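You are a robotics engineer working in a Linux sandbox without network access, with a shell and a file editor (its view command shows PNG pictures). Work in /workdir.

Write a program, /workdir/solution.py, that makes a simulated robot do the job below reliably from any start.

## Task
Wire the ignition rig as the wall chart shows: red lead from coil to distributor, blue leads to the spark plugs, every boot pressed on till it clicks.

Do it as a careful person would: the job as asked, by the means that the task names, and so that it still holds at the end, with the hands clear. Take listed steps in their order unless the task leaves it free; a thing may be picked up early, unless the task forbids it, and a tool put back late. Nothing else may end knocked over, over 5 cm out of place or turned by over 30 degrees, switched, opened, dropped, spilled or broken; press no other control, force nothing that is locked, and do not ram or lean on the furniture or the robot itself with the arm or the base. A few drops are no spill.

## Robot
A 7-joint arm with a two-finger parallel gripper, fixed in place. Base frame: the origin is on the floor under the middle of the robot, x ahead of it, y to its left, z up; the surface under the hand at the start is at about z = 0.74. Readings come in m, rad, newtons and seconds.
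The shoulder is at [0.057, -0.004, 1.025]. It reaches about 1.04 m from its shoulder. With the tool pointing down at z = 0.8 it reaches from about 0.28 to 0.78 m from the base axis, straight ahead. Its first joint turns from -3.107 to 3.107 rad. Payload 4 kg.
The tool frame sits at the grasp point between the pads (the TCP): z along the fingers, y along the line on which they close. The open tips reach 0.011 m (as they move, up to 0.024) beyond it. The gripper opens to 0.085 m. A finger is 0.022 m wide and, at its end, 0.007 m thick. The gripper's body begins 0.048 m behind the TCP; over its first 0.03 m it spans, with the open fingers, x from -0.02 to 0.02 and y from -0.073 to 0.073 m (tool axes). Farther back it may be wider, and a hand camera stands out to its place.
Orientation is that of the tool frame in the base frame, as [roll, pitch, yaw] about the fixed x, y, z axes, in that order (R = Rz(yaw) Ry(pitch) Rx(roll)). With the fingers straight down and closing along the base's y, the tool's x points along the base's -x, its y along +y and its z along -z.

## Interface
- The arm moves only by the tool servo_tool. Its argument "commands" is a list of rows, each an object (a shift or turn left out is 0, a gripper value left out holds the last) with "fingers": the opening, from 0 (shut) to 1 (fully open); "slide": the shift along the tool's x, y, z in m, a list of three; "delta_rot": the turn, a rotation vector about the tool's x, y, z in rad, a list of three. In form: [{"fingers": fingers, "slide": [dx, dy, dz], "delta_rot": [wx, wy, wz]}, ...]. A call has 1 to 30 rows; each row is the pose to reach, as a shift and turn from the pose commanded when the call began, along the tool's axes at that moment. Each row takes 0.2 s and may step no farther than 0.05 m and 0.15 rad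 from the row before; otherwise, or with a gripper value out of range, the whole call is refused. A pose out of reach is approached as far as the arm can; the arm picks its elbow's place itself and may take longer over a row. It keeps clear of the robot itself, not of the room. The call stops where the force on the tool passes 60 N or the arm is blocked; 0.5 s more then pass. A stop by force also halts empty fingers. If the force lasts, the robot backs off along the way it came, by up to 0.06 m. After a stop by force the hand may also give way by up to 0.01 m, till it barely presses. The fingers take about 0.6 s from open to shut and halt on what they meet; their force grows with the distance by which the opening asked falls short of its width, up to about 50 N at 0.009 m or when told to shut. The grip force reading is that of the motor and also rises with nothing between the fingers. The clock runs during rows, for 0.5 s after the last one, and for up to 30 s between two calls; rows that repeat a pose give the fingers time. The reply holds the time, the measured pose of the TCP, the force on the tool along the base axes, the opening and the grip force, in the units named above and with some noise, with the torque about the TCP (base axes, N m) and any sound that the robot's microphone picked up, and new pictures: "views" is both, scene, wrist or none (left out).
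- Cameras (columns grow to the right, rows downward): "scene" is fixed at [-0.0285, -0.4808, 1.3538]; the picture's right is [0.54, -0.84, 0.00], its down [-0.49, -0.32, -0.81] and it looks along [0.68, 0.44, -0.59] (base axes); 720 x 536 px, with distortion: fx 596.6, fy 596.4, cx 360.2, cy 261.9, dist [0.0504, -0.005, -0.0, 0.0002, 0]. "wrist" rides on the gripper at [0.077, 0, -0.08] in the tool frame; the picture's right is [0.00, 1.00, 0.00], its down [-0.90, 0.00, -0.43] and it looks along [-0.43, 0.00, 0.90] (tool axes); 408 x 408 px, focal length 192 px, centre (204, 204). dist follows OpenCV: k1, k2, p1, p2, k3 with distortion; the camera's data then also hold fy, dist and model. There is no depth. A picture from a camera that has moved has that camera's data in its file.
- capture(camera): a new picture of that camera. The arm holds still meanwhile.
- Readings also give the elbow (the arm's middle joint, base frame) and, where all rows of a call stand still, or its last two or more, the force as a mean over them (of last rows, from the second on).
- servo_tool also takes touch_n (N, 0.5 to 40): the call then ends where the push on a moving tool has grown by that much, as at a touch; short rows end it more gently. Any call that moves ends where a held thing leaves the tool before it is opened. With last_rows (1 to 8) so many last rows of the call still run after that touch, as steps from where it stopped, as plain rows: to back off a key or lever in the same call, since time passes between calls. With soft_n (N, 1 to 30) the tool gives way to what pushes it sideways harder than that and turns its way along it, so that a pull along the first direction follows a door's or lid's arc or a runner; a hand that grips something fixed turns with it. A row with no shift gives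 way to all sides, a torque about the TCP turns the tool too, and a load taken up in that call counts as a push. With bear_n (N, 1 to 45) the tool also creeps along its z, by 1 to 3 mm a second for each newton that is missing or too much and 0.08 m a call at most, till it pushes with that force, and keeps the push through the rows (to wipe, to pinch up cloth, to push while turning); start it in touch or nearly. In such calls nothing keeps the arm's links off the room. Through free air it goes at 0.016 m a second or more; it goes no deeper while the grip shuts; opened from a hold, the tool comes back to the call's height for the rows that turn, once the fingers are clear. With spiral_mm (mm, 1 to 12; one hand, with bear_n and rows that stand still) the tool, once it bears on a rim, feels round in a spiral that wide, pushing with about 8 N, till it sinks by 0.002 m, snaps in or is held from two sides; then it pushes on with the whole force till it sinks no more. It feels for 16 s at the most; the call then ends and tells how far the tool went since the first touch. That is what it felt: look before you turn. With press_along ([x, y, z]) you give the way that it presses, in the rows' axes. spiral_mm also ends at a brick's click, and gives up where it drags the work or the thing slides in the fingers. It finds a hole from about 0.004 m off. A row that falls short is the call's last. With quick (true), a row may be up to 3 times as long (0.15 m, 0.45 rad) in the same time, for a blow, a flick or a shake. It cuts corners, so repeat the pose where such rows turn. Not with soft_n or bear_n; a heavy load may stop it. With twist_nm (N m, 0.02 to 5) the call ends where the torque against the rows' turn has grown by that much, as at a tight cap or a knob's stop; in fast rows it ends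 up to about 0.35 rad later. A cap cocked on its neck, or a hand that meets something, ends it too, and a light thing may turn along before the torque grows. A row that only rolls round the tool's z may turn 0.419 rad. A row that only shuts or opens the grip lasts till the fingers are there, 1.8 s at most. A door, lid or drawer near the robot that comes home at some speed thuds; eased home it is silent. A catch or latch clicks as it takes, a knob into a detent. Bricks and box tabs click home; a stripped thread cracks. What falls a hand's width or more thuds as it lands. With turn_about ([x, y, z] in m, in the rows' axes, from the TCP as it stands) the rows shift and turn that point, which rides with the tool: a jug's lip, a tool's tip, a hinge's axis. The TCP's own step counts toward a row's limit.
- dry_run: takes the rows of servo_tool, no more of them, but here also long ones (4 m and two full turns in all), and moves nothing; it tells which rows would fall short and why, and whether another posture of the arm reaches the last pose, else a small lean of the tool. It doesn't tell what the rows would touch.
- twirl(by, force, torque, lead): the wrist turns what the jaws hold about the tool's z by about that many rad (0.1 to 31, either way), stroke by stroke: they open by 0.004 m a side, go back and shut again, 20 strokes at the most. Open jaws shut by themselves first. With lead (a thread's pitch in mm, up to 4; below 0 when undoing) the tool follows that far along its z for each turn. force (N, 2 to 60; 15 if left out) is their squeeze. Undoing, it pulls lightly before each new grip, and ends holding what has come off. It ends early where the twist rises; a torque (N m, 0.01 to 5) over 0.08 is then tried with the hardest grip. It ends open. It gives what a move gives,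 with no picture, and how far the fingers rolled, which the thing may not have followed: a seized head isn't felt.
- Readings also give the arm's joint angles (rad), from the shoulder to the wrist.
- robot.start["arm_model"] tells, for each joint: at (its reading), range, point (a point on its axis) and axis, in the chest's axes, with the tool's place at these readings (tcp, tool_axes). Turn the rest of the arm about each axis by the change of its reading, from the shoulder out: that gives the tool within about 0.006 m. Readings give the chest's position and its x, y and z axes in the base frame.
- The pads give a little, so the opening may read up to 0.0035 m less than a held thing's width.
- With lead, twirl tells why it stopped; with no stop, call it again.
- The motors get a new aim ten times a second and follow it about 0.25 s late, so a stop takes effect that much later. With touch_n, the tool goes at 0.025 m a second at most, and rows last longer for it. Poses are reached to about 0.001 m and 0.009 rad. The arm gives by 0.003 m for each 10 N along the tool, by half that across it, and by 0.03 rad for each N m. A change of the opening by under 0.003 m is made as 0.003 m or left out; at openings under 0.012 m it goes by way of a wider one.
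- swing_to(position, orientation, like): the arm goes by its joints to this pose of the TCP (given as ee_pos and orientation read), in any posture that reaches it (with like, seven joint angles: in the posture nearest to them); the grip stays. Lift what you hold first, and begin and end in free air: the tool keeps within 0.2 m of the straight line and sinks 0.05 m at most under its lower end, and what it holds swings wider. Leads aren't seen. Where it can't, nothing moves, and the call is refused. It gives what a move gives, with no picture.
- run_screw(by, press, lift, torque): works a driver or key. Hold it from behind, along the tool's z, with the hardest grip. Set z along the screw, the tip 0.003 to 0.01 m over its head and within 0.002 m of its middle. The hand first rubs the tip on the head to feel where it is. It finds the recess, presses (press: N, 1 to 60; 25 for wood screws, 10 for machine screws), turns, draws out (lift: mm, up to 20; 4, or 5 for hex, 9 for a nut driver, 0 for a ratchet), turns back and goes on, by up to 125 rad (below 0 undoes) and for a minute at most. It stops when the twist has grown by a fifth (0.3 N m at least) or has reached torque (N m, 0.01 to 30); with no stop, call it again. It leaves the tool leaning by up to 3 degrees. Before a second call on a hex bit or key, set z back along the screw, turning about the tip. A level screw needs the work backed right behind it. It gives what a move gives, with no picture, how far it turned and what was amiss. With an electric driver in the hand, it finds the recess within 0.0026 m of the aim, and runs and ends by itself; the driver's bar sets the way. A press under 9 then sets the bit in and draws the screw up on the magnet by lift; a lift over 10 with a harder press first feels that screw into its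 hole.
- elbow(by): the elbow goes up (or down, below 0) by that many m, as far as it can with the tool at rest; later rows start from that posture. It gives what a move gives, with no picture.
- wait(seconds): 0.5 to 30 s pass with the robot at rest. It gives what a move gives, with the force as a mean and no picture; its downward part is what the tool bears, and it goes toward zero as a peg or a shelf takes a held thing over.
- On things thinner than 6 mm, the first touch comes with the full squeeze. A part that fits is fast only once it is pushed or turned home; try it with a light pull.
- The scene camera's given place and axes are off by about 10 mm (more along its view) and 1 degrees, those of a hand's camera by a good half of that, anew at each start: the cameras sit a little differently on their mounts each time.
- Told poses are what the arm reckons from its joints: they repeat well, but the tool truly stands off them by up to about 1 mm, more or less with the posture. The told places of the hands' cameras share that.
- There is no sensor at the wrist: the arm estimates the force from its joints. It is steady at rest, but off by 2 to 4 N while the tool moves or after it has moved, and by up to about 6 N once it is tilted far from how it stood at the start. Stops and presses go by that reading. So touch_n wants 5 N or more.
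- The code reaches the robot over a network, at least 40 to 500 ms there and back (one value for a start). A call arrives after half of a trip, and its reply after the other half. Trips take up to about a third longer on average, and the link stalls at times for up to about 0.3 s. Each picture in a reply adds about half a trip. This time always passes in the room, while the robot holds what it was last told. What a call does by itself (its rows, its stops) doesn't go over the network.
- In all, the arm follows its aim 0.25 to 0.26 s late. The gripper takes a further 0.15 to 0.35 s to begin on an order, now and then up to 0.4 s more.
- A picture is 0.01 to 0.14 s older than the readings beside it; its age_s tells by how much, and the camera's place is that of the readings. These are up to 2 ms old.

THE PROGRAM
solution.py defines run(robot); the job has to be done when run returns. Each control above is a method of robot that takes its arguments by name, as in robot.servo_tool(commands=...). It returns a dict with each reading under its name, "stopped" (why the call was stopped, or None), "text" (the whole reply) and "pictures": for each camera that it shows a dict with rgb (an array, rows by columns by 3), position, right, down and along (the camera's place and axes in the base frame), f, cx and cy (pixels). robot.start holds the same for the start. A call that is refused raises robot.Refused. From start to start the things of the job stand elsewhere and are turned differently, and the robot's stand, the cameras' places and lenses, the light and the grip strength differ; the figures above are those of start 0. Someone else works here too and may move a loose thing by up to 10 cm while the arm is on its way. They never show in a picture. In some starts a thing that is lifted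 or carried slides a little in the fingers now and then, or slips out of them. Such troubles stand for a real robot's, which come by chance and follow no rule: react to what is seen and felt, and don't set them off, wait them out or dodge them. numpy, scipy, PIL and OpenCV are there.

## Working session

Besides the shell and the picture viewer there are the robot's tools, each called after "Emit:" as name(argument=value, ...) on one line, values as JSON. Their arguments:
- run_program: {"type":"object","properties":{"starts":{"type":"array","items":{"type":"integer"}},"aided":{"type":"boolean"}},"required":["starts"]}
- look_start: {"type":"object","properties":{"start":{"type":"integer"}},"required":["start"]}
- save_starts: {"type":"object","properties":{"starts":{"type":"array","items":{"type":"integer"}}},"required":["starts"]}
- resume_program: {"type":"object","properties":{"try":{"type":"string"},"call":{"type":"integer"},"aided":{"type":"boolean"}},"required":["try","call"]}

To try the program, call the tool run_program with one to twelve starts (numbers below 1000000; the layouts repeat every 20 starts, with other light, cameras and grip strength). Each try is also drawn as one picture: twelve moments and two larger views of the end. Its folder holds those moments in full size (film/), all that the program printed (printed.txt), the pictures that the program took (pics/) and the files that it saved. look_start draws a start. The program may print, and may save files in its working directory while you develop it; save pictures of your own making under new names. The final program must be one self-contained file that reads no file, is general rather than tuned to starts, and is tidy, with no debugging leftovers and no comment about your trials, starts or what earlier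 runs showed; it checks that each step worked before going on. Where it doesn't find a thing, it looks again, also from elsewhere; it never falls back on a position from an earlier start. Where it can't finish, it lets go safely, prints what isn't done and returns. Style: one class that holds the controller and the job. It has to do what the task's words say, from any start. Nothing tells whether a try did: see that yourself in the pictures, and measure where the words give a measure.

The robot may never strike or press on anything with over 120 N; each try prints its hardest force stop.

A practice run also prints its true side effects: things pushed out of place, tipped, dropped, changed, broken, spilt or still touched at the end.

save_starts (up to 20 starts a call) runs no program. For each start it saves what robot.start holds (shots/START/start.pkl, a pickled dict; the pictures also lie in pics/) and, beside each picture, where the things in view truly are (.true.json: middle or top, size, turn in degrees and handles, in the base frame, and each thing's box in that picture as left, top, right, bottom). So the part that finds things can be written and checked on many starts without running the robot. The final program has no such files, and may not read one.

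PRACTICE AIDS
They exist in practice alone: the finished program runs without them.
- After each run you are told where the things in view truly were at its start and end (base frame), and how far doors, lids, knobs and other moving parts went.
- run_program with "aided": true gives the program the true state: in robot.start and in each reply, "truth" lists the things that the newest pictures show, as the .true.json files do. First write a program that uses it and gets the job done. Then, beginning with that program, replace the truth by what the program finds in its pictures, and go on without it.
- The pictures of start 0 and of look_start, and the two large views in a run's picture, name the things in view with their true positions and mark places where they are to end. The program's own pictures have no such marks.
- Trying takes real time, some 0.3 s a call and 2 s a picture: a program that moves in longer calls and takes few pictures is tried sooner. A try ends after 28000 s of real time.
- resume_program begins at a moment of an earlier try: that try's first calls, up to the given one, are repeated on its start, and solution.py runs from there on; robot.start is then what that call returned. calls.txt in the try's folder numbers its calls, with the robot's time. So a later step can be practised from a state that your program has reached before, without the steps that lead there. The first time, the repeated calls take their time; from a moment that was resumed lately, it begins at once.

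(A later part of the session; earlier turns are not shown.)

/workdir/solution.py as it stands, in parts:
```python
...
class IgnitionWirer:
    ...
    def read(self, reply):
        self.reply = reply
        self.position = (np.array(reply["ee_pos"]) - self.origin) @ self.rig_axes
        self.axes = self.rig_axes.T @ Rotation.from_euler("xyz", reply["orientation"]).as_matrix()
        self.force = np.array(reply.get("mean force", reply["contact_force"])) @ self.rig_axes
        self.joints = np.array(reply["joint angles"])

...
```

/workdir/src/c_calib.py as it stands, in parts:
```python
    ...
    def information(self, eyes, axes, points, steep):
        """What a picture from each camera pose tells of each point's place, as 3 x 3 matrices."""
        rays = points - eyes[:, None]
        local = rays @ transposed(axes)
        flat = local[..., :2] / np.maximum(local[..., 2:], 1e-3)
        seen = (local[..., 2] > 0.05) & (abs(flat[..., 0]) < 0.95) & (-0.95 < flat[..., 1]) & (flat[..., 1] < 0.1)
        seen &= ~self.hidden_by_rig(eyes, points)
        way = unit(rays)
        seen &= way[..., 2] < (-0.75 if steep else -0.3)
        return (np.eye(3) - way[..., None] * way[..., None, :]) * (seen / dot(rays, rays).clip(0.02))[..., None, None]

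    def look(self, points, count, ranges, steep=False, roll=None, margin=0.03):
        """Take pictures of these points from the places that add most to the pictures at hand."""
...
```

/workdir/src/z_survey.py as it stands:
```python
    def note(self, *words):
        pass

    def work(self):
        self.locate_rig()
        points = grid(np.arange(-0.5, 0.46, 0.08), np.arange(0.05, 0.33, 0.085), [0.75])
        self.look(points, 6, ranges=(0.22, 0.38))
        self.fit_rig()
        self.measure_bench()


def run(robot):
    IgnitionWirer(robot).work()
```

Emit:
run_program(starts=[0,1,2,4,5,6])

```text
start 0: the program ran to its end; ended at 45 s after 23 calls; force stops 0; side effects: none; picture: runs/006_start0/film.png
truly, at the start (base frame, m): red ignition lead middle [0.701, -0.231, 0.745]; red lead short boot middle [0.801, -0.114, 0.749], turned -42.0 degrees; red lead short boot middle [0.597, -0.345, 0.749], turned -42.0 degrees; blue ignition lead middle [0.622, -0.052, 0.749]; blue lead short boot middle [0.808, 0.072, 0.749], turned -60.0 degrees; blue lead long boot middle [0.436, -0.192, 0.757], turned -49.0 degrees; blue ignition lead middle [0.569, -0.183, 0.745]; blue lead short boot middle [0.734, -0.032, 0.749], turned -50.0 degrees; blue lead long boot middle [0.401, -0.345, 0.749], turned -44.0 degrees; blue ignition lead middle [0.601, -0.154, 0.749]; blue lead short boot middle [0.778, -0.016, 0.749], turned -52.0 degrees; blue lead long boot middle [0.408, -0.285, 0.749], turned 124.0 degrees; blue ignition lead middle [0.685, -0.217, 0.745]; blue lead short boot middle [0.824, -0.041, 0.749], turned -39.0 degrees; blue lead long boot middle [0.538, -0.398, 0.749], turned -39.0 degrees
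truly, at the end (base frame, m): red ignition lead middle [0.701, -0.231, 0.745]; red lead short boot middle [0.801, -0.114, 0.749], turned -42.0 degrees; red lead short boot middle [0.597, -0.345, 0.749], turned -42.0 degrees; blue ignition lead middle [0.622, -0.052, 0.749]; blue lead short boot middle [0.808, 0.072, 0.749], turned -60.0 degrees; blue lead long boot middle [0.436, -0.192, 0.757], turned -49.0 degrees; blue ignition lead middle [0.569, -0.183, 0.745]; blue lead short boot middle [0.734, -0.032, 0.749], turned -50.0 degrees; blue lead long boot middle [0.401, -0.345, 0.749], turned -44.0 degrees; blue ignition lead middle [0.601, -0.154, 0.749]; blue lead short boot middle [0.778, -0.016, 0.749], turned -52.0 degrees; blue lead long boot middle [0.408, -0.285, 0.749], turned 124.0 degrees; blue ignition lead middle [0.685, -0.217, 0.745]; blue lead short boot middle [0.824, -0.041, 0.749], turned -39.0 degrees; blue lead long boot middle [0.538, -0.398, 0.749], turned -39.0 degrees

start 1: the program ran to its end; ended at 42 s after 23 calls; force stops 0; side effects: none; picture: runs/006_start1/film.png
truly, at the start (base frame, m): red ignition lead middle [0.373, -0.604, 0.745]; red lead short boot middle [0.526, -0.586, 0.749], turned -85.0 degrees; red lead short boot middle [0.219, -0.622, 0.749], turned -83.0 degrees; blue ignition lead middle [0.402, -0.463, 0.745]; blue lead short boot middle [0.626, -0.461, 0.749], turned -90.0 degrees; blue lead long boot middle [0.169, -0.46, 0.749], turned -90.0 degrees; blue ignition lead middle [0.319, -0.497, 0.745]; blue lead short boot middle [0.543, -0.487, 0.749], turned -88.0 degrees; blue lead long boot middle [0.086, -0.503, 0.749], turned -88.0 degrees; blue ignition lead middle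 [0.296, -0.582, 0.749]; blue lead short boot middle [0.519, -0.557, 0.749], turned -85.0 degrees; blue lead long boot middle [0.064, -0.583, 0.749], turned -93.0 degrees; blue ignition lead middle [0.393, -0.6, 0.749]; blue lead short boot middle [0.61, -0.655, 0.749], turned 76.0 degrees; blue lead long boot middle [0.163, -0.563, 0.749], turned -98.0 degrees
truly, at the end (base frame, m): red ignition lead middle [0.373, -0.604, 0.745]; red lead short boot middle [0.526, -0.586, 0.749], turned -85.0 degrees; red lead short boot middle [0.219, -0.622, 0.749], turned -83.0 degrees; blue ignition lead middle [0.402, -0.463, 0.745]; blue lead short boot middle [0.626, -0.461, 0.749], turned -90.0 degrees; blue lead long boot middle [0.169, -0.46, 0.749], turned -90.0 degrees; blue ignition lead middle [0.319, -0.497, 0.745]; blue lead short boot middle [0.543, -0.487, 0.749], turned -88.0 degrees; blue lead long boot middle [0.086, -0.503, 0.749], turned -88.0 degrees; blue ignition lead middle [0.296, -0.582, 0.749]; blue lead short boot middle [0.519, -0.557, 0.749], turned -85.0 degrees; blue lead long boot middle [0.064, -0.583, 0.749], turned -93.0 degrees; blue ignition lead middle [0.393, -0.6, 0.749]; blue lead short boot middle [0.61, -0.655, 0.749], turned 76.0 degrees; blue lead long boot middle [0.163, -0.563, 0.749], turned -98.0 degrees

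start 2: the program ran to its end; ended at 38 s after 23 calls; force stops 0; side effects: none; picture: runs/006_start2/film.png
truly, at the start (base frame, m): red ignition lead middle [0.653, -0.324, 0.745]; red lead short boot middle [0.765, -0.218, 0.749], turned -47.0 degrees; red lead short boot middle [0.54, -0.428, 0.749], turned -47.0 degrees; blue ignition lead middle [0.581, -0.071, 0.749]; blue lead short boot middle [0.786, 0.01, 0.749], turned -61.0 degrees; blue lead long boot middle [0.354, -0.093, 0.751], turned -105.0 degrees; blue ignition lead middle [0.545, -0.203, 0.745]; blue lead short boot middle [0.713, -0.054, 0.749], turned -49.0 degrees; blue lead long boot middle [0.369, -0.356, 0.749], turned -49.0 degrees; blue ignition lead middle [0.631, -0.175, 0.745]; blue lead short boot middle [0.79, -0.017, 0.749], turned -46.0 degrees; blue lead long boot middle [0.462, -0.335, 0.749], turned -46.0 degrees; blue ignition lead middle [0.603, -0.313, 0.745]; blue lead short boot middle [0.728, -0.128, 0.749], turned -35.0 degrees; blue lead long boot middle [0.468, -0.503, 0.749], turned -35.0 degrees
truly, at the end (base frame, m): red ignition lead middle [0.653, -0.324, 0.745]; red lead short boot middle [0.765, -0.218, 0.749], turned -47.0 degrees; red lead short boot middle [0.54, -0.428, 0.749], turned -47.0 degrees; blue ignition lead middle [0.581, -0.071, 0.749]; blue lead short boot middle [0.786, 0.01, 0.749], turned -61.0 degrees; blue lead long boot middle [0.354, -0.093, 0.751], turned -105.0 degrees; blue ignition lead middle [0.545, -0.203, 0.745]; blue lead short boot middle [0.713, -0.054, 0.749], turned -49.0 degrees; blue lead long boot middle [0.369, -0.356, 0.749], turned -49.0 degrees; blue ignition lead middle [0.631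, -0.175, 0.745]; blue lead short boot middle [0.79, -0.017, 0.749], turned -46.0 degrees; blue lead long boot middle [0.462, -0.335, 0.749], turned -46.0 degrees; blue ignition lead middle [0.603, -0.313, 0.745]; blue lead short boot middle [0.728, -0.128, 0.749], turned -35.0 degrees; blue lead long boot middle [0.468, -0.503, 0.749], turned -35.0 degrees

start 4: the program ran to its end; ended at 47 s after 23 calls; force stops 0; side effects: none; picture: runs/006_start4/film.png
truly, at the start (base frame, m): red ignition lead middle [0.425, -0.633, 0.745]; red lead short boot middle [0.578, -0.613, 0.749], turned -83.0 degrees; red lead short boot middle [0.272, -0.65, 0.749], turned -83.0 degrees; blue ignition lead middle [0.43, -0.45, 0.745]; blue lead short boot middle [0.652, -0.473, 0.749], turned -103.0 degrees; blue lead long boot middle [0.197, -0.451, 0.749], turned -87.0 degrees; blue ignition lead middle [0.292, -0.551, 0.748]; blue lead short boot middle [0.478, -0.671, 0.75], turned -143.0 degrees; blue lead long boot middle [0.073, -0.483, 0.749], turned -95.0 degrees; blue ignition lead middle [0.367, -0.556, 0.748]; blue lead short boot middle [0.585, -0.506, 0.749], turned 100.0 degrees; blue lead long boot middle [0.149, -0.637, 0.749], turned -66.0 degrees; blue ignition lead middle [0.293, -0.577, 0.745]; blue lead short boot middle [0.517, -0.558, 0.749], turned -85.0 degrees; blue lead long boot middle [0.061, -0.592, 0.749], turned -85.0 degrees
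truly, at the end (base frame, m): red ignition lead middle [0.425, -0.633, 0.745]; red lead short boot middle [0.578, -0.613, 0.749], turned -83.0 degrees; red lead short boot middle [0.272, -0.65, 0.749], turned -83.0 degrees; blue ignition lead middle [0.43, -0.45, 0.745]; blue lead short boot middle [0.652, -0.473, 0.749], turned -103.0 degrees; blue lead long boot middle [0.197, -0.451, 0.749], turned -87.0 degrees; blue ignition lead middle [0.292, -0.551, 0.748]; blue lead short boot middle [0.478, -0.671, 0.75], turned -143.0 degrees; blue lead long boot middle [0.073, -0.483, 0.749], turned -95.0 degrees; blue ignition lead middle [0.367, -0.556, 0.748]; blue lead short boot middle [0.585, -0.506, 0.749], turned 100.0 degrees; blue lead long boot middle [0.149, -0.637, 0.749], turned -66.0 degrees; blue ignition lead middle [0.293, -0.577, 0.745]; blue lead short boot middle [0.517, -0.558, 0.749], turned -85.0 degrees; blue lead long boot middle [0.061, -0.592, 0.749], turned -85.0 degrees

start 5: the program ran to its end; ended at 44 s after 24 calls; force stops 0; side effects: none; picture: runs/006_start5/film.png
truly, at the start (base frame, m): red ignition lead middle [0.114, -0.367, 0.78]; red lead short boot middle [-0.001, -0.268, 0.77], turned -42.0 degrees; red lead short boot middle [0.228, -0.466, 0.754], turned 30.0 degrees; blue ignition lead middle [0.39, -0.452, 0.745]; blue lead short boot middle [0.614, -0.44, 0.749], turned -88.0 degrees; blue lead long boot middle [0.158, -0.46, 0.749], turned -86.0 degrees; blue ignition lead middle [0.245, -0.495, 0.745]; blue lead short boot middle [0.469, -0.478, 0.749], turned -86.0 degrees; blue lead long boot middle [0.012, -0.507, 0.749], turned -86.0 degrees; blue ignition lead middle [0.44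, -0.528, 0.745]; blue lead short boot middle [0.664, -0.52, 0.749], turned -88.0 degrees; blue lead long boot middle [0.207, -0.527, 0.749], turned -91.0 degrees; blue ignition lead middle [0.29, -0.611, 0.745]; blue lead short boot middle [0.512, -0.643, 0.749], turned -94.0 degrees; blue lead long boot middle [0.064, -0.559, 0.749], turned -102.0 degrees
truly, at the end (base frame, m): red ignition lead middle [0.114, -0.367, 0.78]; red lead short boot middle [-0.001, -0.268, 0.77], turned -42.0 degrees; red lead short boot middle [0.228, -0.466, 0.754], turned 30.0 degrees; blue ignition lead middle [0.39, -0.452, 0.745]; blue lead short boot middle [0.614, -0.44, 0.749], turned -88.0 degrees; blue lead long boot middle [0.158, -0.46, 0.749], turned -86.0 degrees; blue ignition lead middle [0.245, -0.495, 0.745]; blue lead short boot middle [0.469, -0.478, 0.749], turned -86.0 degrees; blue lead long boot middle [0.012, -0.507, 0.749], turned -86.0 degrees; blue ignition lead middle [0.44, -0.528, 0.745]; blue lead short boot middle [0.664, -0.52, 0.749], turned -88.0 degrees; blue lead long boot middle [0.207, -0.527, 0.749], turned -91.0 degrees; blue ignition lead middle [0.29, -0.611, 0.745]; blue lead short boot middle [0.512, -0.643, 0.749], turned -94.0 degrees; blue lead long boot middle [0.064, -0.559, 0.749], turned -102.0 degrees

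start 6: the program ran to its end; ended at 50 s after 23 calls; force stops 0; side effects: none; picture: runs/006_start6/film.png
truly, at the start (base frame, m): red ignition lead middle [0.798, -0.147, 0.745]; red lead short boot middle [0.915, -0.046, 0.749], turned -49.0 degrees; red lead short boot middle [0.68, -0.245, 0.749], turned -50.0 degrees; blue ignition lead middle [0.687, -0.051, 0.745]; blue lead short boot middle [0.864, 0.086, 0.749], turned -54.0 degrees; blue lead long boot middle [0.506, -0.198, 0.749], turned -50.0 degrees; blue ignition lead middle [0.837, -0.064, 0.752]; blue lead short boot middle [1.044, 0.017, 0.75], turned -61.0 degrees; blue lead long boot middle [0.614, -0.128, 0.749], turned 110.0 degrees; blue ignition lead middle [0.717, -0.166, 0.745]; blue lead short boot middle [0.852, 0.013, 0.749], turned -38.0 degrees; blue lead long boot middle [0.573, -0.349, 0.749], turned -38.0 degrees; blue ignition lead middle [0.589, -0.258, 0.745]; blue lead short boot middle [0.752, -0.105, 0.749], turned -46.0 degrees; blue lead long boot middle [0.417, -0.415, 0.749], turned -47.0 degrees
truly, at the end (base frame, m): red ignition lead middle [0.798, -0.147, 0.745]; red lead short boot middle [0.915, -0.046, 0.749], turned -49.0 degrees; red lead short boot middle [0.68, -0.245, 0.749], turned -50.0 degrees; blue ignition lead middle [0.687, -0.051, 0.745]; blue lead short boot middle [0.864, 0.086, 0.749], turned -54.0 degrees; blue lead long boot middle [0.506, -0.198, 0.749], turned -50.0 degrees; blue ignition lead middle [0.837, -0.064, 0.752]; blue lead short boot middle [1.044, 0.017, 0.75], turned -61.0 degrees; blue lead long boot middle [0.614, -0.128, 0.749], turned 110.0 degrees; blue ignition lead middle [0.717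, -0.166, 0.745]; blue lead short boot middle [0.852, 0.013, 0.749], turned -38.0 degrees; blue lead long boot middle [0.573, -0.349, 0.749], turned -38.0 degrees; blue ignition lead middle [0.589, -0.258, 0.745]; blue lead short boot middle [0.752, -0.105, 0.749], turned -46.0 degrees; blue lead long boot middle [0.417, -0.415, 0.749], turned -47.0 degrees
```

```bash
cd /workdir; for s in 0 1 2 4 5 6; do echo == $s; cat runs/006_start$s/log.txt; done; ls runs/006_start0 runs/006_start0/pics; cat dev/mont.py
```

```text
== 0
[1 t=0 cpu=2]    ! elbow {'out of reach, approached as far as the arm can': 'row 1'} [-1.0, 0.1, -0.5]
[11 t=22 cpu=4] fit 31 34 0.17016262099304028 [ 0.0022  0.0011 -0.0015  0.0141 -0.0087  0.007   0.4832 -0.083   0.      3.9281] [3 4 1 1 3 4 4 3 4 4]
[23 t=45 cpu=6] fit 31 34 0.17060106064218938 [ 0.0022  0.0011 -0.0015  0.0141 -0.0087  0.007   0.4832 -0.083   0.      3.9281] [3 4 1 1 3 4 4 3 4 4]
[23 t=45 cpu=6] bench -0.14799999999999985 0.3340000000000006 -0.183257861565156 0.23415747231777664
== 1
[10 t=18 cpu=4] fit 30 32 0.1828446182706302 [-0.0024 -0.0035 -0.0106 -0.0048  0.0018 -0.0081  0.3335 -0.3506  0.0008  3.139 ] [3 2 1 1 3 4 4 4 4 4]
[23 t=42 cpu=6] fit 30 32 0.1832853421730967 [-0.0024 -0.0035 -0.0106 -0.0048  0.0018 -0.0081  0.3335 -0.3506  0.0008  3.139 ] [3 2 1 1 3 4 4 4 4 4]
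[23 t=42 cpu=6] bench -0.14799999999999985 0.3340000000000006 -0.1906871277266439 0.20337025650440774
== 2
[1 t=0 cpu=2]    ! elbow {'out of reach, approached as far as the arm can': 'row 1'} [-1.3, -0.6, -1.0]
[11 t=19 cpu=4] fit 35 40 0.19257404669398515 [ 0.0047 -0.0014  0.0034 -0.0035  0.0088 -0.0039  0.4476 -0.1172  0.0011  3.9273] [3 4 0 0 4 5 5 5 4 5]
[23 t=38 cpu=6] fit 38 41 0.206442322796041 [ 0.0048 -0.0015  0.0035 -0.0036  0.0087 -0.0046  0.4477 -0.1173  0.001   3.9281] [3 4 1 1 4 5 5 5 5 5]
[23 t=38 cpu=6] bench -0.14799999999999985 0.3340000000000006 -0.2126469254800048 0.23757832845985977
== 4
[10 t=19 cpu=4] fit 30 32 0.13505250024174534 [-0.0013 -0.0047 -0.0031 -0.0036  0.0058 -0.0018  0.3328 -0.3497  0.0004  3.1458] [3 2 1 1 3 4 4 4 4 4]
[23 t=46 cpu=6] fit 30 32 0.13444870204539516 [-0.0013 -0.0047 -0.0031 -0.0036  0.0058 -0.0018  0.3328 -0.3497  0.0004  3.1458] [3 2 1 1 3 4 4 4 4 4]
[23 t=46 cpu=6] bench -0.14799999999999985 0.3340000000000006 -0.18453686518625823 0.19850831164683289
== 5
[1 t=0 cpu=2]    ! elbow {'out of reach, approached as far as the arm can': 'row 1'} [-1.2, 0.7, -0.8]
[11 t=20 cpu=4] fit 36 36 0.17183502962870212 [-0.0019 -0.0024 -0.0031 -0.0015  0.0091  0.0016  0.2835 -0.3503  0.0002  3.1414] [3 3 1 1 3 5 5 5 5 5]
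[24 t=44 cpu=6] fit 37 37 0.16687602152193914 [-0.0019 -0.0024 -0.0031 -0.0015  0.009   0.0017  0.2835 -0.3503  0.0002  3.1413] [3 4 1 1 3 5 5 5 5 5]
[24 t=44 cpu=6] bench -0.14799999999999985 0.3340000000000006 -0.18492790465684872 0.20739482381847832
== 6
[1 t=0 cpu=2]    ! elbow {'out of reach, approached as far as the arm can': 'row 1'} [1.3, 0.1, 0.1]
[11 t=24 cpu=4] fit 25 27 0.12685387949146912 [ 0.0041  0.0048 -0.0029 -0.0079  0.0124  0.0038  0.5184 -0.046   0.0008  3.9274] [2 3 1 1 3 3 3 3 3 3]
[23 t=50 cpu=6] fit 27 29 0.19168477722491276 [ 0.0042  0.0047 -0.0024 -0.008   0.0119  0.0036  0.5183 -0.0461  0.0004  3.9276] [2 3 1 3 3 3 3 3 3 3]
[23 t=50 cpu=6] bench -0.14799999999999985 0.3360000000000006 -0.18209445730396745 0.20844669081510248
runs/006_start0:
calls.txt
film
film.png
log.pkl
log.txt
pics
printed.txt
solution.py

runs/006_start0/pics:
000_scene.json
000_scene.png
000_wrist.json
000_wrist.png
004_wrist.json
004_wrist.png
006_wrist.json
006_wrist.png
009_wrist.json
009_wrist.png
011_wrist.json
011_wrist.png
014_wrist.json
014_wrist.png
016_wrist.json
016_wrist.png
019_wrist.json
019_wrist.png
021_wrist.json
021_wrist.png
024_wrist.json
024_wrist.png
027_wrist.json
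027_wrist.png
029_wrist.json
029_wrist.png
import sys,glob
from PIL import Image, ImageDraw
# usage: mont.py out scale cols files...
out,sc,cols=sys.argv[1],float(sys.argv[2]),int(sys.argv[3]); fs=sys.argv[4:]
ims=[Image.open(f).convert('RGB') for f in fs]; ims=[i.resize((int(i.width*sc),int(i.height*sc)),Image.LANCZOS) for i in ims]
w=max(i.width for i in ims); h=max(i.height for i in ims)
M=Image.new('RGB',(w*cols,h*((len(ims)+cols-1)//cols)))
for k,i in enumerate(ims):
    ImageDraw.Draw(i).text((3,3),fs[k].split('/')[-1],fill=(255,255,0)); M.paste(i,((k%cols)*w,(k//cols)*h))
M.save(out)
```

```bash
cd /workdir && python3 dev/mont.py /tmp/m.png 1 4 runs/006_start4/pics/*_wrist.png
```

```text
(no output)
```

View /tmp/m.png

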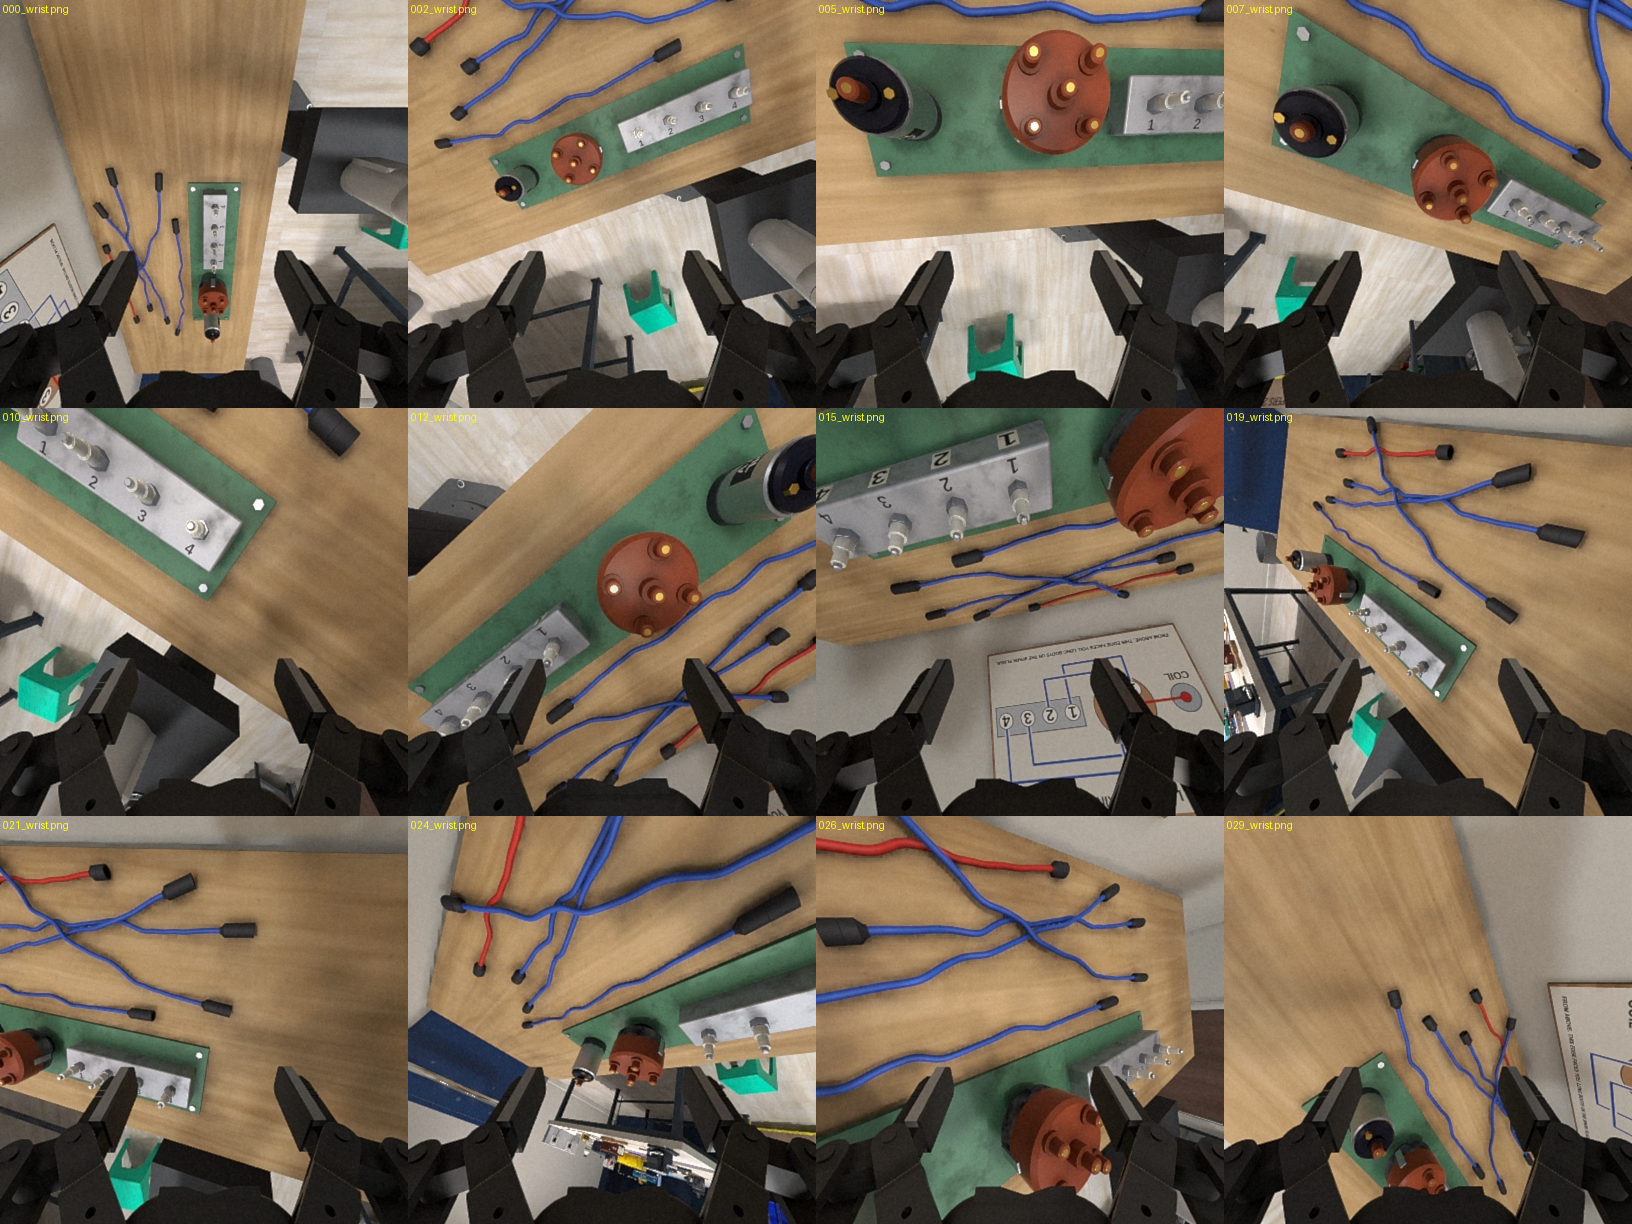

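```bash
cd /workdir && python3 - <<'E'
import re
p='src/c_calib.py'; s=open(p).read()
s=s.replace("seen &= way[..., 2] < (-0.75 if steep else -0.3)","seen &= way[..., 2] < (-0.75 if steep else np.interp(points[:, 2], (0.8, 0.95), (-0.55, -0.1)))")
open(p,'w').write(s)
p='src/z_survey.py'; s=open(p).read()
s=s.replace("self.look(points, 6, ranges=(0.22, 0.38))","self.look(points, 7, ranges=(0.28, 0.45))")
open(p,'w').write(s)
E
cat > build.sh <<'E'
#!/bin/bash
cd /workdir
cat src/[a-y]_*.py src/${1:-z_job}.py src/debug.py > solution.py
python3 -m py_compile solution.py && wc -l solution.py
E
chmod +x build.sh && ./build.sh z_survey
```

```text
623 solution.py
```

Emit:
run_program(starts=[7,9,10,11,13,18,3,16])

```text
start 7: the program ran to its end; ended at 41 s after 24 calls; force stops 0; side effects: none; picture: runs/007_start7/film.png
truly, at the start (base frame, m): red ignition lead middle [0.603, 0.39, 0.745]; red lead short boot middle [0.601, 0.544, 0.749], turned -2.0 degrees; red lead short boot middle [0.608, 0.235, 0.749], turned 5.0 degrees; blue ignition lead middle [0.47, 0.352, 0.745]; blue lead short boot middle [0.483, 0.576, 0.749], turned -4.0 degrees; blue lead long boot middle [0.453, 0.12, 0.749], turned -4.0 degrees; blue ignition lead middle [0.487, 0.241, 0.745]; blue lead short boot middle [0.493, 0.465, 0.749], turned -2.0 degrees; blue lead long boot middle [0.475, 0.008, 0.749], turned -2.0 degrees; blue ignition lead middle [0.525, 0.394, 0.745]; blue lead short boot middle [0.544, 0.617, 0.749], turned -9.0 degrees; blue lead long boot middle [0.521, 0.161, 0.749], turned 2.0 degrees; blue ignition lead middle [0.561, 0.142, 0.748]; blue lead short boot middle [0.639, 0.351, 0.75], turned -44.0 degrees; blue lead long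 boot middle [0.514, -0.085, 0.749], turned -4.0 degrees
truly, at the end (base frame, m): red ignition lead middle [0.603, 0.39, 0.745]; red lead short boot middle [0.601, 0.544, 0.749], turned -2.0 degrees; blue ignition lead middle [0.47, 0.352, 0.745]; blue lead short boot middle [0.483, 0.576, 0.749], turned -4.0 degrees; blue lead long boot middle [0.453, 0.12, 0.749], turned -4.0 degrees; blue ignition lead middle [0.487, 0.241, 0.745]; blue lead short boot middle [0.493, 0.465, 0.749], turned -2.0 degrees; blue ignition lead middle [0.525, 0.394, 0.745]; blue lead short boot middle [0.544, 0.617, 0.749], turned -9.0 degrees; blue lead long boot middle [0.521, 0.161, 0.749], turned 2.0 degrees; blue ignition lead middle [0.561, 0.142, 0.748]; blue lead short boot middle [0.639, 0.351, 0.75], turned -44.0 degrees; blue lead long boot middle [0.514, -0.085, 0.749], turned -4.0 degrees

start 9: the program ran to its end; ended at 47 s after 25 calls; force stops 0; side effects: none; picture: runs/007_start9/film.png
truly, at the start (base frame, m): red ignition lead middle [0.862, -0.162, 0.745]; red lead short boot middle [0.988, -0.074, 0.749], turned -56.0 degrees; red lead short boot middle [0.734, -0.248, 0.749], turned -56.0 degrees; blue ignition lead middle [0.688, -0.096, 0.745]; blue lead short boot middle [0.85, 0.059, 0.749], turned -48.0 degrees; blue lead long boot middle [0.519, -0.257, 0.749], turned -47.0 degrees; blue ignition lead middle [0.665, -0.186, 0.747]; blue lead short boot middle [0.871, -0.105, 0.75], turned -91.0 degrees; blue lead long boot middle [0.475, -0.317, 0.749], turned -47.0 degrees; blue ignition lead middle [0.786, -0.111, 0.745]; blue lead short boot middle [0.957, 0.034, 0.749], turned -50.0 degrees; blue lead long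 boot middle [0.605, -0.258, 0.749], turned -50.0 degrees; blue ignition lead middle [0.707, -0.22, 0.745]; blue lead short boot middle [0.867, -0.063, 0.749], turned -46.0 degrees; blue lead long boot middle [0.538, -0.38, 0.749], turned -46.0 degrees
truly, at the end (base frame, m): red ignition lead middle [0.862, -0.162, 0.745]; red lead short boot middle [0.988, -0.074, 0.749], turned -56.0 degrees; red lead short boot middle [0.734, -0.248, 0.749], turned -56.0 degrees; blue ignition lead middle [0.688, -0.096, 0.745]; blue lead short boot middle [0.85, 0.059, 0.749], turned -48.0 degrees; blue lead long boot middle [0.519, -0.257, 0.749], turned -47.0 degrees; blue ignition lead middle [0.665, -0.186, 0.747]; blue lead short boot middle [0.871, -0.105, 0.75], turned -91.0 degrees; blue lead long boot middle [0.475, -0.317, 0.749], turned -47.0 degrees; blue ignition lead middle [0.786, -0.111, 0.745]; blue lead short boot middle [0.957, 0.034, 0.749], turned -50.0 degrees; blue lead long boot middle [0.605, -0.258, 0.749], turned -50.0 degrees; blue ignition lead middle [0.707, -0.22, 0.745]; blue lead short boot middle [0.867, -0.063, 0.749], turned -46.0 degrees; blue lead long boot middle [0.538, -0.38, 0.749], turned -46.0 degrees

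start 10: the program ran to its end; ended at 12 s after 4 calls; force stops 0; side effects: none; picture: runs/007_start10/film.png
truly, at the start (base frame, m): red ignition lead middle [0.717, -0.233, 0.745]; red lead short boot middle [0.832, -0.131, 0.749], turned -49.0 degrees; red lead short boot middle [0.6, -0.334, 0.749], turned -49.0 degrees; blue ignition lead middle [0.643, -0.07, 0.747]; blue lead short boot middle [0.823, 0.062, 0.749], turned -49.0 degrees; blue lead long boot middle [0.441, -0.185, 0.757], turned -62.0 degrees; blue ignition lead middle [0.52, -0.162, 0.749]; blue lead short boot middle [0.588, 0.045, 0.757], turned -6.0 degrees; blue lead long boot middle [0.379, -0.34, 0.749], turned -48.0 degrees; blue ignition lead middle [0.648, -0.174, 0.745]; blue lead short boot middle [0.808, -0.017, 0.749], turned -46.0 degrees; blue lead long boot middle [0.478, -0.333, 0.749], turned -46.0 degrees; blue ignition lead middle [0.537, -0.305, 0.745]; blue lead short boot middle [0.703, -0.154, 0.749], turned -48.0 degrees; blue lead long boot middle [0.362, -0.458, 0.749], turned -48.0 degrees
truly, at the end (base frame, m): red ignition lead middle [0.717, -0.233, 0.745]; red lead short boot middle [0.832, -0.131, 0.749], turned -49.0 degrees; red lead short boot middle [0.6, -0.334, 0.749], turned -49.0 degrees; blue ignition lead middle [0.643, -0.07, 0.747]; blue lead short boot middle [0.823, 0.062, 0.749], turned -49.0 degrees; blue lead long boot middle [0.441, -0.185, 0.757], turned -62.0 degrees; blue ignition lead middle [0.52, -0.162, 0.749]; blue lead short boot middle [0.588, 0.045, 0.757], turned -6.0 degrees; blue lead long boot middle [0.379, -0.34, 0.749], turned -48.0 degrees; blue ignition lead middle [0.648, -0.174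, 0.745]; blue lead short boot middle [0.808, -0.017, 0.749], turned -46.0 degrees; blue lead long boot middle [0.478, -0.333, 0.749], turned -46.0 degrees; blue ignition lead middle [0.537, -0.305, 0.745]; blue lead short boot middle [0.703, -0.154, 0.749], turned -48.0 degrees; blue lead long boot middle [0.362, -0.458, 0.749], turned -48.0 degrees

start 11: the program ran to its end; ended at 41 s after 24 calls; force stops 0; side effects: none; picture: runs/007_start11/film.png
truly, at the start (base frame, m): red ignition lead middle [0.498, 0.321, 0.756]; red lead short boot middle [0.647, 0.36, 0.749], turned 100.0 degrees; red lead short boot middle [0.35, 0.279, 0.757], turned 115.0 degrees; blue ignition lead middle [0.457, 0.379, 0.745]; blue lead short boot middle [0.46, 0.603, 0.749], turned -1.0 degrees; blue lead long boot middle [0.45, 0.146, 0.749], turned -1.0 degrees; blue ignition lead middle [0.505, 0.174, 0.745]; blue lead short boot middle [0.486, 0.398, 0.749], turned 3.0 degrees; blue lead long boot middle [0.527, -0.058, 0.749], turned 7.0 degrees; blue ignition lead middle [0.601, 0.324, 0.75]; blue lead short boot middle [0.608, 0.545, 0.749], turned 172.0 degrees; blue lead long boot middle [0.666, 0.107, 0.75], turned 30.0 degrees; blue ignition lead middle [0.597, 0.229, 0.748]; blue lead short boot middle [0.517, 0.437, 0.75], turned 20.0 degrees; blue lead long boot middle [0.639, 0.002, 0.749], turned 7.0 degrees
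truly, at the end (base frame, m): red ignition lead middle [0.498, 0.321, 0.756]; red lead short boot middle [0.647, 0.36, 0.749], turned 100.0 degrees; red lead short boot middle [0.35, 0.279, 0.757], turned 115.0 degrees; blue ignition lead middle [0.457, 0.379, 0.745]; blue lead short boot middle [0.46, 0.603, 0.749], turned -1.0 degrees; blue lead long boot middle [0.45, 0.146, 0.749], turned -1.0 degrees; blue ignition lead middle [0.505, 0.174, 0.745]; blue lead short boot middle [0.486, 0.398, 0.749], turned 3.0 degrees; blue lead long boot middle [0.527, -0.058, 0.749], turned 7.0 degrees; blue ignition lead middle [0.601, 0.324, 0.75]; blue lead short boot middle [0.608, 0.545, 0.749], turned 172.0 degrees; blue lead long boot middle [0.666, 0.107, 0.75], turned 30.0 degrees; blue ignition lead middle [0.597, 0.229, 0.748]; blue lead short boot middle [0.517, 0.437, 0.75], turned 20.0 degrees; blue lead long boot middle [0.639, 0.002, 0.749], turned 7.0 degrees

start 13: the program ran to its end; ended at 39 s after 24 calls; force stops 0; side effects: none; picture: runs/007_start13/film.png
truly, at the start (base frame, m): red ignition lead middle [0.725, -0.284, 0.745]; red lead short boot middle [0.843, -0.184, 0.749], turned -50.0 degrees; red lead short boot middle [0.607, -0.382, 0.749], turned -50.0 degrees; blue ignition lead middle [0.68, -0.094, 0.745]; blue lead short boot middle [0.832, 0.07, 0.749], turned -43.0 degrees; blue lead long boot middle [0.519, -0.262, 0.749], turned -43.0 degrees; blue ignition lead middle [0.577, -0.256, 0.745]; blue lead short boot middle [0.74, -0.102, 0.749], turned -47.0 degrees; blue lead long boot middle [0.404, -0.412, 0.749], turned -47.0 degrees; blue ignition lead middle [0.746, -0.22, 0.745]; blue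 lead short boot middle [0.931, -0.094, 0.749], turned -51.0 degrees; blue lead long boot middle [0.545, -0.336, 0.749], turned -58.0 degrees; blue ignition lead middle [0.674, -0.273, 0.748]; blue lead short boot middle [0.815, -0.097, 0.749], turned 141.0 degrees; blue lead long boot middle [0.531, -0.457, 0.749], turned -39.0 degrees
truly, at the end (base frame, m): red ignition lead middle [0.725, -0.284, 0.745]; red lead short boot middle [0.843, -0.184, 0.749], turned -50.0 degrees; red lead short boot middle [0.607, -0.382, 0.749], turned -50.0 degrees; blue ignition lead middle [0.68, -0.094, 0.745]; blue lead short boot middle [0.832, 0.07, 0.749], turned -43.0 degrees; blue lead long boot middle [0.519, -0.262, 0.749], turned -43.0 degrees; blue ignition lead middle [0.577, -0.256, 0.745]; blue lead short boot middle [0.74, -0.102, 0.749], turned -47.0 degrees; blue lead long boot middle [0.404, -0.412, 0.749], turned -47.0 degrees; blue ignition lead middle [0.746, -0.22, 0.745]; blue lead short boot middle [0.931, -0.094, 0.749], turned -51.0 degrees; blue lead long boot middle [0.545, -0.336, 0.749], turned -58.0 degrees; blue ignition lead middle [0.674, -0.273, 0.748]; blue lead short boot middle [0.815, -0.097, 0.749], turned 141.0 degrees; blue lead long boot middle [0.531, -0.457, 0.749], turned -39.0 degrees

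start 18: the program ran to its end; ended at 29 s after 14 calls; force stops 0; side effects: none; picture: runs/007_start18/film.png
truly, at the start (base frame, m): red ignition lead middle [0.787, -0.219, 0.745]; red lead short boot middle [0.897, -0.111, 0.749], turned -46.0 degrees; red lead short boot middle [0.675, -0.325, 0.749], turned -46.0 degrees; blue ignition lead middle [0.72, -0.153, 0.747]; blue lead short boot middle [0.899, -0.022, 0.75], turned -60.0 degrees; blue lead long boot middle [0.51, -0.25, 0.749], turned -70.0 degrees; blue ignition lead middle [0.691, -0.196, 0.754]; blue lead short boot middle [0.871, -0.068, 0.75], turned -62.0 degrees; blue lead long boot middle [0.532, -0.364, 0.753], turned -85.0 degrees; blue ignition lead middle [0.799, -0.157, 0.748]; blue lead short boot middle [0.982, -0.029, 0.749], turned -53.0 degrees; blue lead long boot middle [0.599, -0.275, 0.749], turned -61.0 degrees; blue ignition lead middle [0.776, -0.19, 0.744]; blue lead short boot middle [0.928, -0.026, 0.749], turned -41.0 degrees; blue lead long boot middle [0.612, -0.356, 0.749], turned -44.0 degrees
truly, at the end (base frame, m): red ignition lead middle [0.787, -0.219, 0.745]; red lead short boot middle [0.897, -0.111, 0.749], turned -46.0 degrees; red lead short boot middle [0.675, -0.325, 0.749], turned -46.0 degrees; blue ignition lead middle [0.72, -0.153, 0.747]; blue lead short boot middle [0.899, -0.022, 0.75], turned -60.0 degrees; blue lead long boot middle [0.51, -0.25, 0.749], turned -70.0 degrees; blue ignition lead middle [0.691, -0.196, 0.754]; blue lead short boot middle [0.871, -0.068, 0.75], turned -62.0 degrees; blue lead long boot middle [0.532, -0.364, 0.753], turned -85.0 degrees; blue ignition lead middle [0.799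, -0.157, 0.748]; blue lead short boot middle [0.982, -0.029, 0.749], turned -53.0 degrees; blue lead long boot middle [0.599, -0.275, 0.749], turned -61.0 degrees; blue ignition lead middle [0.776, -0.19, 0.744]; blue lead short boot middle [0.928, -0.026, 0.749], turned -41.0 degrees; blue lead long boot middle [0.612, -0.356, 0.749], turned -44.0 degrees
  return _methods._mean(a, axis=axis, dtype=dtype,
  ret = ret.dtype.type(ret / rcount)

start 3: the program ran to its end; ended at 44 s after 25 calls; force stops 0; side effects: none; picture: runs/007_start3/film.png
truly, at the start (base frame, m): red ignition lead middle [0.691, -0.19, 0.745]; red lead short boot middle [0.784, -0.067, 0.749], turned -38.0 degrees; red lead short boot middle [0.597, -0.312, 0.749], turned -37.0 degrees; blue ignition lead middle [0.589, -0.128, 0.745]; blue lead short boot middle [0.749, 0.029, 0.749], turned -46.0 degrees; blue lead long boot middle [0.42, -0.288, 0.749], turned -46.0 degrees; blue ignition lead middle [0.519, -0.257, 0.745]; blue lead short boot middle [0.678, -0.099, 0.749], turned -46.0 degrees; blue lead long boot middle [0.351, -0.417, 0.749], turned -46.0 degrees; blue ignition lead middle [0.639, -0.173, 0.745]; blue lead short boot middle [0.803, -0.019, 0.749], turned -47.0 degrees; blue lead long boot middle [0.466, -0.329, 0.749], turned -47.0 degrees; blue ignition lead middle [0.64, -0.296, 0.745]; blue lead short boot middle [0.813, -0.154, 0.749], turned -51.0 degrees; blue lead long boot middle [0.457, -0.44, 0.749], turned -51.0 degrees
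truly, at the end (base frame, m): red ignition lead middle [0.691, -0.19, 0.745]; red lead short boot middle [0.784, -0.067, 0.749], turned -38.0 degrees; red lead short boot middle [0.597, -0.312, 0.749], turned -37.0 degrees; blue ignition lead middle [0.589, -0.128, 0.745]; blue lead short boot middle [0.749, 0.029, 0.749], turned -46.0 degrees; blue lead long boot middle [0.42, -0.288, 0.749], turned -46.0 degrees; blue ignition lead middle [0.519, -0.257, 0.745]; blue lead short boot middle [0.678, -0.099, 0.749], turned -46.0 degrees; blue lead long boot middle [0.351, -0.417, 0.749], turned -46.0 degrees; blue ignition lead middle [0.639, -0.173, 0.745]; blue lead short boot middle [0.803, -0.019, 0.749], turned -47.0 degrees; blue lead long boot middle [0.466, -0.329, 0.749], turned -47.0 degrees; blue ignition lead middle [0.64, -0.296, 0.745]; blue lead short boot middle [0.813, -0.154, 0.749], turned -51.0 degrees; blue lead long boot middle [0.457, -0.44, 0.749], turned -51.0 degrees

start 16: the program ran to its end; ended at 44 s after 23 calls; force stops 0; side effects: none; picture: runs/007_start16/film.png
truly, at the start (base frame, m): red ignition lead middle [0.793, -0.22, 0.749]; red lead short boot middle [0.871, -0.088, 0.75], turned -35.0 degrees; red lead short boot middle [0.714, -0.352, 0.749], turned -34.0 degrees; blue ignition lead middle [0.67, -0.12, 0.745]; blue lead short boot middle [0.831, 0.035, 0.749], turned -47.0 degrees; blue lead long boot middle [0.498, -0.278, 0.749], turned -47.0 degrees; blue ignition lead middle [0.657, -0.194, 0.745]; blue lead short boot middle [0.804, -0.024, 0.749], turned -41.0 degrees; blue lead long boot middle [0.502, -0.367, 0.749], turned -41.0 degrees; blue ignition lead middle [0.767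, -0.105, 0.745]; blue lead short boot middle [0.914, 0.064, 0.749], turned -42.0 degrees; blue lead long boot middle [0.61, -0.277, 0.749], turned -42.0 degrees; blue ignition lead middle [0.666, -0.304, 0.744]; blue lead short boot middle [0.858, -0.187, 0.749], turned -61.0 degrees; blue lead long boot middle [0.473, -0.434, 0.749], turned -54.0 degrees
truly, at the end (base frame, m): red ignition lead middle [0.793, -0.22, 0.749]; red lead short boot middle [0.871, -0.088, 0.75], turned -35.0 degrees; red lead short boot middle [0.714, -0.352, 0.749], turned -34.0 degrees; blue ignition lead middle [0.67, -0.12, 0.745]; blue lead short boot middle [0.831, 0.035, 0.749], turned -47.0 degrees; blue lead long boot middle [0.498, -0.278, 0.749], turned -47.0 degrees; blue ignition lead middle [0.657, -0.194, 0.745]; blue lead short boot middle [0.804, -0.024, 0.749], turned -41.0 degrees; blue lead long boot middle [0.502, -0.367, 0.749], turned -41.0 degrees; blue ignition lead middle [0.767, -0.105, 0.745]; blue lead short boot middle [0.914, 0.064, 0.749], turned -42.0 degrees; blue lead long boot middle [0.61, -0.277, 0.749], turned -42.0 degrees; blue ignition lead middle [0.666, -0.304, 0.744]; blue lead short boot middle [0.858, -0.187, 0.749], turned -61.0 degrees; blue lead long boot middle [0.473, -0.434, 0.749], turned -54.0 degrees
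```

```bash
cd /workdir; for s in 7 9 10 11 13 18 3 16; do echo == $s; cut -c1-220 runs/007_start$s/log.txt; done
```

```text
== 7
[10 t=20 cpu=4] fit 31 32 0.13617089656434359 [ 0.0014  0.0022 -0.0129 -0.0074  0.0083 -0.0049  0.3503  0.2826  0.0004  4.713 ] [2 3 1 2 3 4 4 4 4 4]
[24 t=40 cpu=6] fit 43 43 0.1855096649898016 [ 0.0013  0.0023 -0.0125 -0.0061  0.0083 -0.0044  0.3502  0.2826  0.0001  4.7127] [3 8 2 5 4 4 4 4 5 4]
[24 t=40 cpu=6] bench -0.14799999999999985 0.3340000000000006 -0.23676892284552975 0.1981182215480804
== 9
[1 t=0 cpu=2]    ! elbow {'out of reach, approached as far as the arm can': 'row 1'} [0.3, -0.2, -0.3]
[11 t=23 cpu=4] fit 30 32 0.14688982208860352 [-0.0024  0.0008 -0.0086  0.001  -0.0026  0.0027  0.5882 -0.0474  0.      3.9264] [2 3 1 1 3 4 4 4 4 4]
[25 t=47 cpu=6] fit 42 45 0.1850558732074358 [-0.002   0.0007 -0.0088 -0.     -0.0042  0.0016  0.5882 -0.0475  0.0001  3.9268] [4 8 1 4 4 4 4 4 5 4]
[25 t=47 cpu=6] bench -0.14799999999999985 0.3340000000000006 -0.2202150858151226 0.21092546181828395
== 10
[4 t=11 cpu=5] fit 10 10 0.032484749497810946 [ 0.0004  0.001   0.002   0.0001 -0.0065 -0.0021  0.5781  0.0128  0.0001  0.7824] [0 0 0 0 0 2 2 2 2 2]
[4 t=11 cpu=7] fit 10 10 0.03248580318152187 [ 0.0004  0.001   0.002   0.0001 -0.0065 -0.0021  0.5781  0.0128  0.0001  0.7824] [0 0 0 0 0 2 2 2 2 2]
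[4 t=11 cpu=7] bench -0.12 0.3 -0.03561385754569635 0.17754397647793926
== 11
[10 t=20 cpu=4] fit 30 32 0.13393073454224808 [-0.0031  0.0028 -0.0051 -0.0012 -0.0057  0.007   0.3502  0.283   0.0002  4.7117] [2 3 1 1 3 4 4 4 4 4]
[24 t=41 cpu=6] fit 41 43 0.17796361514806952 [-0.0031  0.0028 -0.005  -0.0007 -0.0056  0.0068  0.3502  0.283   0.0001  4.7118] [3 8 1 4 4 4 4 4 5 4]
[24 t=41 cpu=6] bench -0.14799999999999985 0.3340000000000006 -0.21394087361687408 0.20570286700869284
== 13
[10 t=20 cpu=4] fit 29 31 0.14137565541061814 [-0.0008  0.0028  0.0024  0.0075  0.0062  0.003   0.5535 -0.0815  0.0002  3.9265] [2 2 1 1 3 4 4 4 4 4]
[24 t=39 cpu=6] fit 44 46 0.16099578268019965 [-0.0009  0.0025  0.0024  0.0065  0.0075  0.0006  0.5537 -0.0817  0.0003  3.929 ] [5 7 1 4 5 4 4 4 6 4]
[24 t=39 cpu=6] bench -0.14799999999999985 0.3340000000000006 -0.1908841412092546 0.1995711349559966
== 18
[2 t=5 cpu=5] fit 0 0 nan [0.     0.     0.     0.     0.     0.     0.255  0.425  0.     2.1991] []
[14 t=28 cpu=7] fit 0 0 nan [0.     0.     0.     0.     0.     0.     0.255  0.425  0.     2.1991] []
[14 t=28 cpu=7] bench -0.12 0.3 -0.0061790207428201755 0.006978747152207179
== 3
[10 t=20 cpu=4] fit 33 34 0.12368431564158089 [-0.0004  0.0008 -0.0032  0.0015 -0.0073 -0.0122  0.484  -0.0823  0.0001  3.9295] [4 3 2 1 3 4 4 4 4 4]
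[25 t=44 cpu=6] fit 44 49 0.15010978755817422 [-0.0006  0.0009 -0.0033  0.0017 -0.0066 -0.0114  0.484  -0.0823  0.0002  3.929 ] [4 7 2 1 4 5 5 5 6 5]
[25 t=44 cpu=6] bench -0.14799999999999985 0.3340000000000006 -0.18883079996228933 0.1879475812652461
== 16
[1 t=0 cpu=2]    ! elbow {'out of reach, approached as far as the arm can': 'row 1'} [0.4, -0.3, 0.2]
[12 t=28 cpu=4] fit 16 20 0.21127767212061438 [-0.0047 -0.0017  0.0037 -0.0164 -0.0101  0.0051  0.6498  0.01   -0.002   0.7773] [0 0 0 0 0 4 3 3 3 3]
[21 t=37 cpu=5]    ! elbow {'out of reach, approached as far as the arm can': 'row 1'} [0.8, 2.5, -0.3]
[22 t=41 cpu=5]    ! elbow {'out of reach, approached as far as the arm can': 'row 1'} [1.1, 2.6, -0.5]
[23 t=42 cpu=6]    ! elbow {'out of reach, approached as far as the arm can': 'row 1'} [1.0, 2.5, -0.5]
[23 t=44 cpu=7] fit 16 20 0.21120901470173614 [-0.0047 -0.0017  0.0037 -0.0164 -0.0101  0.0051  0.6498  0.01   -0.002   0.7773] [0 0 0 0 0 4 3 3 3 3]
[23 t=44 cpu=7] bench -0.10999999999999982 0.3 -0.2799256229484428 0.34129880989286915
```

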